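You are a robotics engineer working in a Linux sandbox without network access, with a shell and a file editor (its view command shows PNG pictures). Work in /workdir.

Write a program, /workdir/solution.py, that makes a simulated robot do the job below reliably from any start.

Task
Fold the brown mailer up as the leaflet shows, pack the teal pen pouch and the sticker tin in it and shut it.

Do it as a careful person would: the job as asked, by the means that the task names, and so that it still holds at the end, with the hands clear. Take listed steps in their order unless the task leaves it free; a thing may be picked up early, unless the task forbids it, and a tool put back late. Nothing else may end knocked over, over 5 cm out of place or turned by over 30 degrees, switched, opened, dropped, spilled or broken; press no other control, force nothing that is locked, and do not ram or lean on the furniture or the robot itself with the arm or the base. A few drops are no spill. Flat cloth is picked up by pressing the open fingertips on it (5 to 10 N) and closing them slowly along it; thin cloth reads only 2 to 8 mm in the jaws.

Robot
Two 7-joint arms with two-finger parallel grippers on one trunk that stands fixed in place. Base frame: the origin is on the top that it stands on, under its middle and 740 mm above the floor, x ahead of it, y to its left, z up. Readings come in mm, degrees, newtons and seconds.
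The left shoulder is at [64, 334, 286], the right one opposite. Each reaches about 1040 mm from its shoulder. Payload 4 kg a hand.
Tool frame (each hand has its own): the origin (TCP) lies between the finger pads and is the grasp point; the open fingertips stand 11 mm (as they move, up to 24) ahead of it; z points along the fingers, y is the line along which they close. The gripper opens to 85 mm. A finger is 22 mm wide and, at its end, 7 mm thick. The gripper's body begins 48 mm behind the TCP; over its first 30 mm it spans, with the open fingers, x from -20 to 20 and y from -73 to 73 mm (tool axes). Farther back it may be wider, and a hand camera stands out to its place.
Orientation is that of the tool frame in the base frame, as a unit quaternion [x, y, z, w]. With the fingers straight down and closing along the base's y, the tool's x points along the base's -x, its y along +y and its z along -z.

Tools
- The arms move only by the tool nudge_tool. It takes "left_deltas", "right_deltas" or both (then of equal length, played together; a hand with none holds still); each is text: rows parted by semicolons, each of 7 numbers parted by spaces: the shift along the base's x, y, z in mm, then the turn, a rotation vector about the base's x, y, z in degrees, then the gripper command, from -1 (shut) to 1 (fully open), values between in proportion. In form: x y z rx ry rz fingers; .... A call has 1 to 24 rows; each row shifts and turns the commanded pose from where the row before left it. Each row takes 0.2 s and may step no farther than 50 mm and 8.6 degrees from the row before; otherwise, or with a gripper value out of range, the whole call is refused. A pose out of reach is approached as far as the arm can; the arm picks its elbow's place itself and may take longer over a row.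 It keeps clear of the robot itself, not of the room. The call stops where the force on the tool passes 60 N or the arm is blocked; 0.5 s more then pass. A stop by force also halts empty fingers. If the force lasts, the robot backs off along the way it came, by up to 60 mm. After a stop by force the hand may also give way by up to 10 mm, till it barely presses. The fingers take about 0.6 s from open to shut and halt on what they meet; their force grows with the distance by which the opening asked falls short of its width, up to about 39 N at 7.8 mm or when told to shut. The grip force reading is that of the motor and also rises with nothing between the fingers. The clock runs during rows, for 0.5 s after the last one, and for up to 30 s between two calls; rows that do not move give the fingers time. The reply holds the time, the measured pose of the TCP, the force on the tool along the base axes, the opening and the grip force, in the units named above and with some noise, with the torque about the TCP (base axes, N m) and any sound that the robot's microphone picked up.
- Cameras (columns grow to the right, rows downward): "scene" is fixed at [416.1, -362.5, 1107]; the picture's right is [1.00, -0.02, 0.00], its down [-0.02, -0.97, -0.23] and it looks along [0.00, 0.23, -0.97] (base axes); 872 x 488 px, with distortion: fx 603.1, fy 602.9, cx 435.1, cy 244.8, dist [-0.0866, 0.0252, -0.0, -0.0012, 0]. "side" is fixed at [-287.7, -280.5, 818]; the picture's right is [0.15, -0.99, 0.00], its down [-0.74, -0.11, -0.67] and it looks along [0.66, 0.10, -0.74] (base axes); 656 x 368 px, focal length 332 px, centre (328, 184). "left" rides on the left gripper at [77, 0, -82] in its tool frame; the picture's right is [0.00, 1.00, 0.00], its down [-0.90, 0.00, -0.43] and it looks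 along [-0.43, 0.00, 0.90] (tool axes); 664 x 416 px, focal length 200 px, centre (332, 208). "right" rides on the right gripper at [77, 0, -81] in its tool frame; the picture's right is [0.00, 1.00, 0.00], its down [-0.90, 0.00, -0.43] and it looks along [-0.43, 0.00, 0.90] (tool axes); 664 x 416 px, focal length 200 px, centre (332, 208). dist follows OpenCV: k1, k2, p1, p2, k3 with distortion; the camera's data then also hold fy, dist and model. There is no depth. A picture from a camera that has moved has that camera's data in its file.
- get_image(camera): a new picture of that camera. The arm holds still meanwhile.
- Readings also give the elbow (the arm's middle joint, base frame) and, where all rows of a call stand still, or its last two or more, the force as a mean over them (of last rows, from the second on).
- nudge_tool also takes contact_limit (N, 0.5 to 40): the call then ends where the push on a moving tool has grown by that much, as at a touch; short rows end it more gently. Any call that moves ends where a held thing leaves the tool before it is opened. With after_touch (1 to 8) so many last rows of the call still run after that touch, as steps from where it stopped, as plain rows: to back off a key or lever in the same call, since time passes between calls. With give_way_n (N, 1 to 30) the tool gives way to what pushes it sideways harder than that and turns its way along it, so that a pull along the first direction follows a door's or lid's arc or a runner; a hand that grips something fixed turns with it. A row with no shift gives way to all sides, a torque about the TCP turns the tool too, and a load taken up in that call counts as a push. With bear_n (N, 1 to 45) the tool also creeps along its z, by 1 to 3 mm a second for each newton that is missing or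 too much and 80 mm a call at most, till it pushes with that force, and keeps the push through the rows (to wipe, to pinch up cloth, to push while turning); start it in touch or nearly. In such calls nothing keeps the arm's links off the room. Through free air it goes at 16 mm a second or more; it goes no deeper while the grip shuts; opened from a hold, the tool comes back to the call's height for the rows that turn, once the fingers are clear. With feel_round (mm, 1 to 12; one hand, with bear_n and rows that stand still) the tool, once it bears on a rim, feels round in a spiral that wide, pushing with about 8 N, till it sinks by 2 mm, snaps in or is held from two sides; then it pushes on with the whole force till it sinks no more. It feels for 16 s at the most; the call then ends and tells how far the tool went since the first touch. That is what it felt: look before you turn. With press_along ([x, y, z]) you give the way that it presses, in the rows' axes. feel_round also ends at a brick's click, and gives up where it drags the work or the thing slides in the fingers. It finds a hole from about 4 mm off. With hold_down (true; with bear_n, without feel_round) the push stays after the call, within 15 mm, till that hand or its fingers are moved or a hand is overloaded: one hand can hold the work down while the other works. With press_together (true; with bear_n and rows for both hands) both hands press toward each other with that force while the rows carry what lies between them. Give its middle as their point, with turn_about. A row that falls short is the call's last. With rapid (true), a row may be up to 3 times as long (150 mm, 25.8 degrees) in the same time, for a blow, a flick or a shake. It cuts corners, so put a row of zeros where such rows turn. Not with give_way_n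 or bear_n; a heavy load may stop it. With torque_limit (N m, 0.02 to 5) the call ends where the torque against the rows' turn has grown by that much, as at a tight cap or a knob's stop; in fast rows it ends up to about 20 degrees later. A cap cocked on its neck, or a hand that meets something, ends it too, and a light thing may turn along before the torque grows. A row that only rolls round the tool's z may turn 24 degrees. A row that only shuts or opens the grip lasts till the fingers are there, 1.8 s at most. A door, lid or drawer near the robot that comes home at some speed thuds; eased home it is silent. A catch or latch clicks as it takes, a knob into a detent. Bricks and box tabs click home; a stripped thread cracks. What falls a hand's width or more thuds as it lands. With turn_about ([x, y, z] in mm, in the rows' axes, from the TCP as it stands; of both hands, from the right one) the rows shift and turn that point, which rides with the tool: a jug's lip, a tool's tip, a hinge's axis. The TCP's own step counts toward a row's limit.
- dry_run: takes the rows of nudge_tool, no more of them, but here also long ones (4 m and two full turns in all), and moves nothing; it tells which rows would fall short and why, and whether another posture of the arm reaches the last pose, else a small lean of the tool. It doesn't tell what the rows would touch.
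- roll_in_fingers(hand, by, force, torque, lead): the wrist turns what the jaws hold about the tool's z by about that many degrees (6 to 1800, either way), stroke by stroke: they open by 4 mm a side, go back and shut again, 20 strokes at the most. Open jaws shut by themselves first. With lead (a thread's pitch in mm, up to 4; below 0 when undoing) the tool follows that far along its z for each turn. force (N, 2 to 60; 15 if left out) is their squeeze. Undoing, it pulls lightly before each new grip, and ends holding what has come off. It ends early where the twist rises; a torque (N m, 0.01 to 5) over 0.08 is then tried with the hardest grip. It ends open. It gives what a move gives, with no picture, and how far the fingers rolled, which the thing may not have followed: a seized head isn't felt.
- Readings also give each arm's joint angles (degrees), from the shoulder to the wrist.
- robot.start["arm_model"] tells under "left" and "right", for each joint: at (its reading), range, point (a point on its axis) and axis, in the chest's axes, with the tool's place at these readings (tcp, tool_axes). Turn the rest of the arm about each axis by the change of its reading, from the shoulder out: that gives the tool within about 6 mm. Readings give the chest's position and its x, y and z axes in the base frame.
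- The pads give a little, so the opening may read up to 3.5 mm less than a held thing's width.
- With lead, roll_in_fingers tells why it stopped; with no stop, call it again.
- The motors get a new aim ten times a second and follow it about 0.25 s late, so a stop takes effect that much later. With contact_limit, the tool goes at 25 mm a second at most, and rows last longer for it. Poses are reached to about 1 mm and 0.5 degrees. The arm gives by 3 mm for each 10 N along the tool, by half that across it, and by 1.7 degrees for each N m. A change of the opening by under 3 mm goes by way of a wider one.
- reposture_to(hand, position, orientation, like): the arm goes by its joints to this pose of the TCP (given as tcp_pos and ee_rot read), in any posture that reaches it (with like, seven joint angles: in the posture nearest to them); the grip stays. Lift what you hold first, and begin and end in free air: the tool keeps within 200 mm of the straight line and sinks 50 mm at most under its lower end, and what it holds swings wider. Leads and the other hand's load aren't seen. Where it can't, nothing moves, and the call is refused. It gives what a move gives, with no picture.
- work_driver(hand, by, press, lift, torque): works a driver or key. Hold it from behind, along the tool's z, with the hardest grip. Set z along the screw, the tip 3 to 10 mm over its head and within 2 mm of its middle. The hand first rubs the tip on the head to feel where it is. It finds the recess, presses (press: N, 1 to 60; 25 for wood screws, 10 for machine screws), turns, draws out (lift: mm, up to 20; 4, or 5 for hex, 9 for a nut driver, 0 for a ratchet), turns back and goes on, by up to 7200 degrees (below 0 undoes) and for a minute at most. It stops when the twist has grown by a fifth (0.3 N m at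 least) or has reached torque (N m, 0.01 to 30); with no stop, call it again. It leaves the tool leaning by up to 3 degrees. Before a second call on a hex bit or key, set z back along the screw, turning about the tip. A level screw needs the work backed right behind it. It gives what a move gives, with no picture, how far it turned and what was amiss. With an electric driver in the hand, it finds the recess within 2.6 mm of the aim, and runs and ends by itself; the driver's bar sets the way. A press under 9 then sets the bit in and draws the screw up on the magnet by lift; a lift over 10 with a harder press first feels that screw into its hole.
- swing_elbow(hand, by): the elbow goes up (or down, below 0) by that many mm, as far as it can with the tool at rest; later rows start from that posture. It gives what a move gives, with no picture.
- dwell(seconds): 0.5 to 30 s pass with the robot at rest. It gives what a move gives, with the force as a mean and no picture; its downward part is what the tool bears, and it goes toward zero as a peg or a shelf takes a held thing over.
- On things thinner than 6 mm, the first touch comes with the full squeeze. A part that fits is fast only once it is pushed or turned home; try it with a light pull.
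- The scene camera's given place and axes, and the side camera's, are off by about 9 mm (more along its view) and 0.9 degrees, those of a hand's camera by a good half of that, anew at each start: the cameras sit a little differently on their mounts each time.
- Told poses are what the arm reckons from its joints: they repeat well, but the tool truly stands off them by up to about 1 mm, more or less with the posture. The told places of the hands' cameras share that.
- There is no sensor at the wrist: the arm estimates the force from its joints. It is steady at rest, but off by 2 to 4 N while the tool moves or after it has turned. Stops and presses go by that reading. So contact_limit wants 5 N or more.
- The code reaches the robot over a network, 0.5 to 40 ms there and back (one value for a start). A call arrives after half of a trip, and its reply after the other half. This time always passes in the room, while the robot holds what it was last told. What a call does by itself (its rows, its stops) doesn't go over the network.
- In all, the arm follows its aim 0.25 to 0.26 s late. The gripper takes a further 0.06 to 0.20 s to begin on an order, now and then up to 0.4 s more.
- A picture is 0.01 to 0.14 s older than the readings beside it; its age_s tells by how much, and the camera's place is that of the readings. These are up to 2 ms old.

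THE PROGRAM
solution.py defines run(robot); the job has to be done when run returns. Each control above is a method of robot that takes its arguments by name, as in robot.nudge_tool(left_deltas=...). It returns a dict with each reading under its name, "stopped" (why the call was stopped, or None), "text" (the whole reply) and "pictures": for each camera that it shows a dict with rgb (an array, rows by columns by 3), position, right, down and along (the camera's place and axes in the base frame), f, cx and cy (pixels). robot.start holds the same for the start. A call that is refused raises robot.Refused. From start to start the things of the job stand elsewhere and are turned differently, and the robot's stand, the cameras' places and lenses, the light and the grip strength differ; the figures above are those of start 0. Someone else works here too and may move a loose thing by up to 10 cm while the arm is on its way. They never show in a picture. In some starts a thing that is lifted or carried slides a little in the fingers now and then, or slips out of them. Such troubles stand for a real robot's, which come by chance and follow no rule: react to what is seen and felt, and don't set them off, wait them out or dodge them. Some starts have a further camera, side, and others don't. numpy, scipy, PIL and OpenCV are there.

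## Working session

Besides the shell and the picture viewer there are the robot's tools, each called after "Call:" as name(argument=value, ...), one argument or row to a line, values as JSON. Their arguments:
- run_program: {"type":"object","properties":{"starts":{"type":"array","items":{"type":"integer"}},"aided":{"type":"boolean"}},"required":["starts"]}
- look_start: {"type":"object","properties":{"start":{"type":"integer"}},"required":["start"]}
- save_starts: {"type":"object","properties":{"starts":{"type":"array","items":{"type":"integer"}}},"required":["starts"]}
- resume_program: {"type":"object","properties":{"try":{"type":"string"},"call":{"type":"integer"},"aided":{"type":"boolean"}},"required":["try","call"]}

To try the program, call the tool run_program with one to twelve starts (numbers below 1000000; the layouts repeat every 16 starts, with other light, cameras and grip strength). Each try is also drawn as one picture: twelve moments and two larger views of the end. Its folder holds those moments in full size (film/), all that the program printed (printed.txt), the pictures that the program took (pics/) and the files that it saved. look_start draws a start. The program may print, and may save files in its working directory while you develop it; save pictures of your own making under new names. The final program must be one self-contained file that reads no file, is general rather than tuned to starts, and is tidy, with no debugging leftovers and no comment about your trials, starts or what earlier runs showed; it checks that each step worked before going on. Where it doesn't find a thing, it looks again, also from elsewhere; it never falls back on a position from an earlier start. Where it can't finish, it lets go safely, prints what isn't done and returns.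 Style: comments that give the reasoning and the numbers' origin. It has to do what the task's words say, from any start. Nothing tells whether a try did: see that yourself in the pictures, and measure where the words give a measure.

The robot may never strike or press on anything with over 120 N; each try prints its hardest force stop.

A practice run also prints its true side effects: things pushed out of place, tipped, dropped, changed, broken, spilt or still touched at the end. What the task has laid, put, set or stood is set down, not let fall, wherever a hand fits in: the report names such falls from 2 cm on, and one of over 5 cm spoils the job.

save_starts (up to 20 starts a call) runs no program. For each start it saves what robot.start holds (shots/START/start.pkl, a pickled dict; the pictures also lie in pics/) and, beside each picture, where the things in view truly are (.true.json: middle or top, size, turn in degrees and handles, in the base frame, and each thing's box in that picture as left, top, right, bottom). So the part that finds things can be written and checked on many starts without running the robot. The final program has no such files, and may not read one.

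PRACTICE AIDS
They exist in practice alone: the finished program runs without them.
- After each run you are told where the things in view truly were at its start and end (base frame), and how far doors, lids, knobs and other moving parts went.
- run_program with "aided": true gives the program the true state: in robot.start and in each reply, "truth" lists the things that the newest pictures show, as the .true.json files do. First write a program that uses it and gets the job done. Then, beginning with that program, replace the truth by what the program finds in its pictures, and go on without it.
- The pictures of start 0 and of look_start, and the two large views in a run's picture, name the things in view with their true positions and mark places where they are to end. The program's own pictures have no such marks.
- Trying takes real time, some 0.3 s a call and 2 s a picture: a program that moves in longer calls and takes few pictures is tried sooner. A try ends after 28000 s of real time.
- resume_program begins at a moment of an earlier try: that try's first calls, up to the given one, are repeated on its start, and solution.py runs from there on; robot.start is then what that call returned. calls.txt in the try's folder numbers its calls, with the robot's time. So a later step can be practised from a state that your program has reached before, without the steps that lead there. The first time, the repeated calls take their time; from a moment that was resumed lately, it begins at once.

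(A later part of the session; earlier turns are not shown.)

View /workdir/v/a.png

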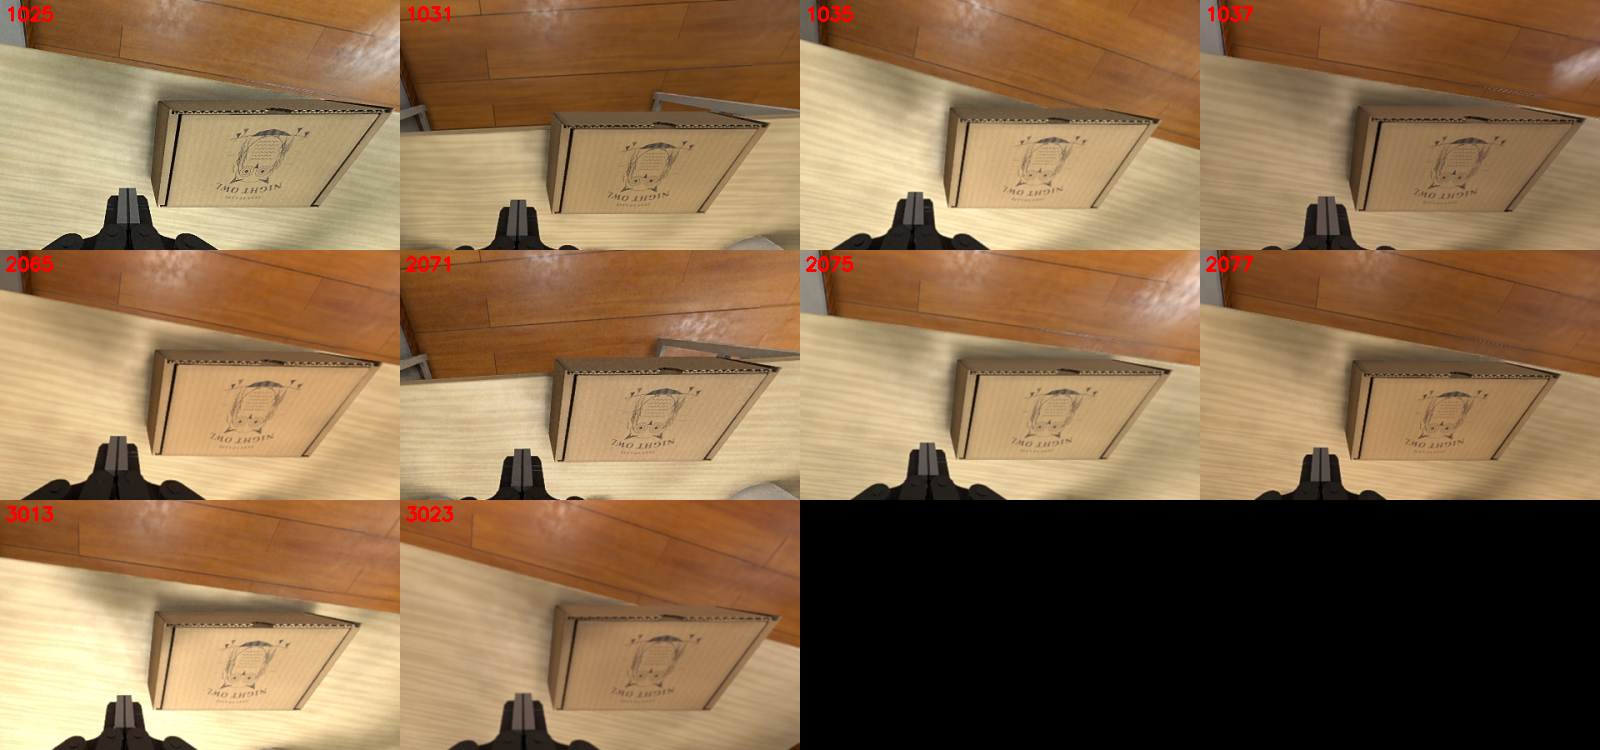

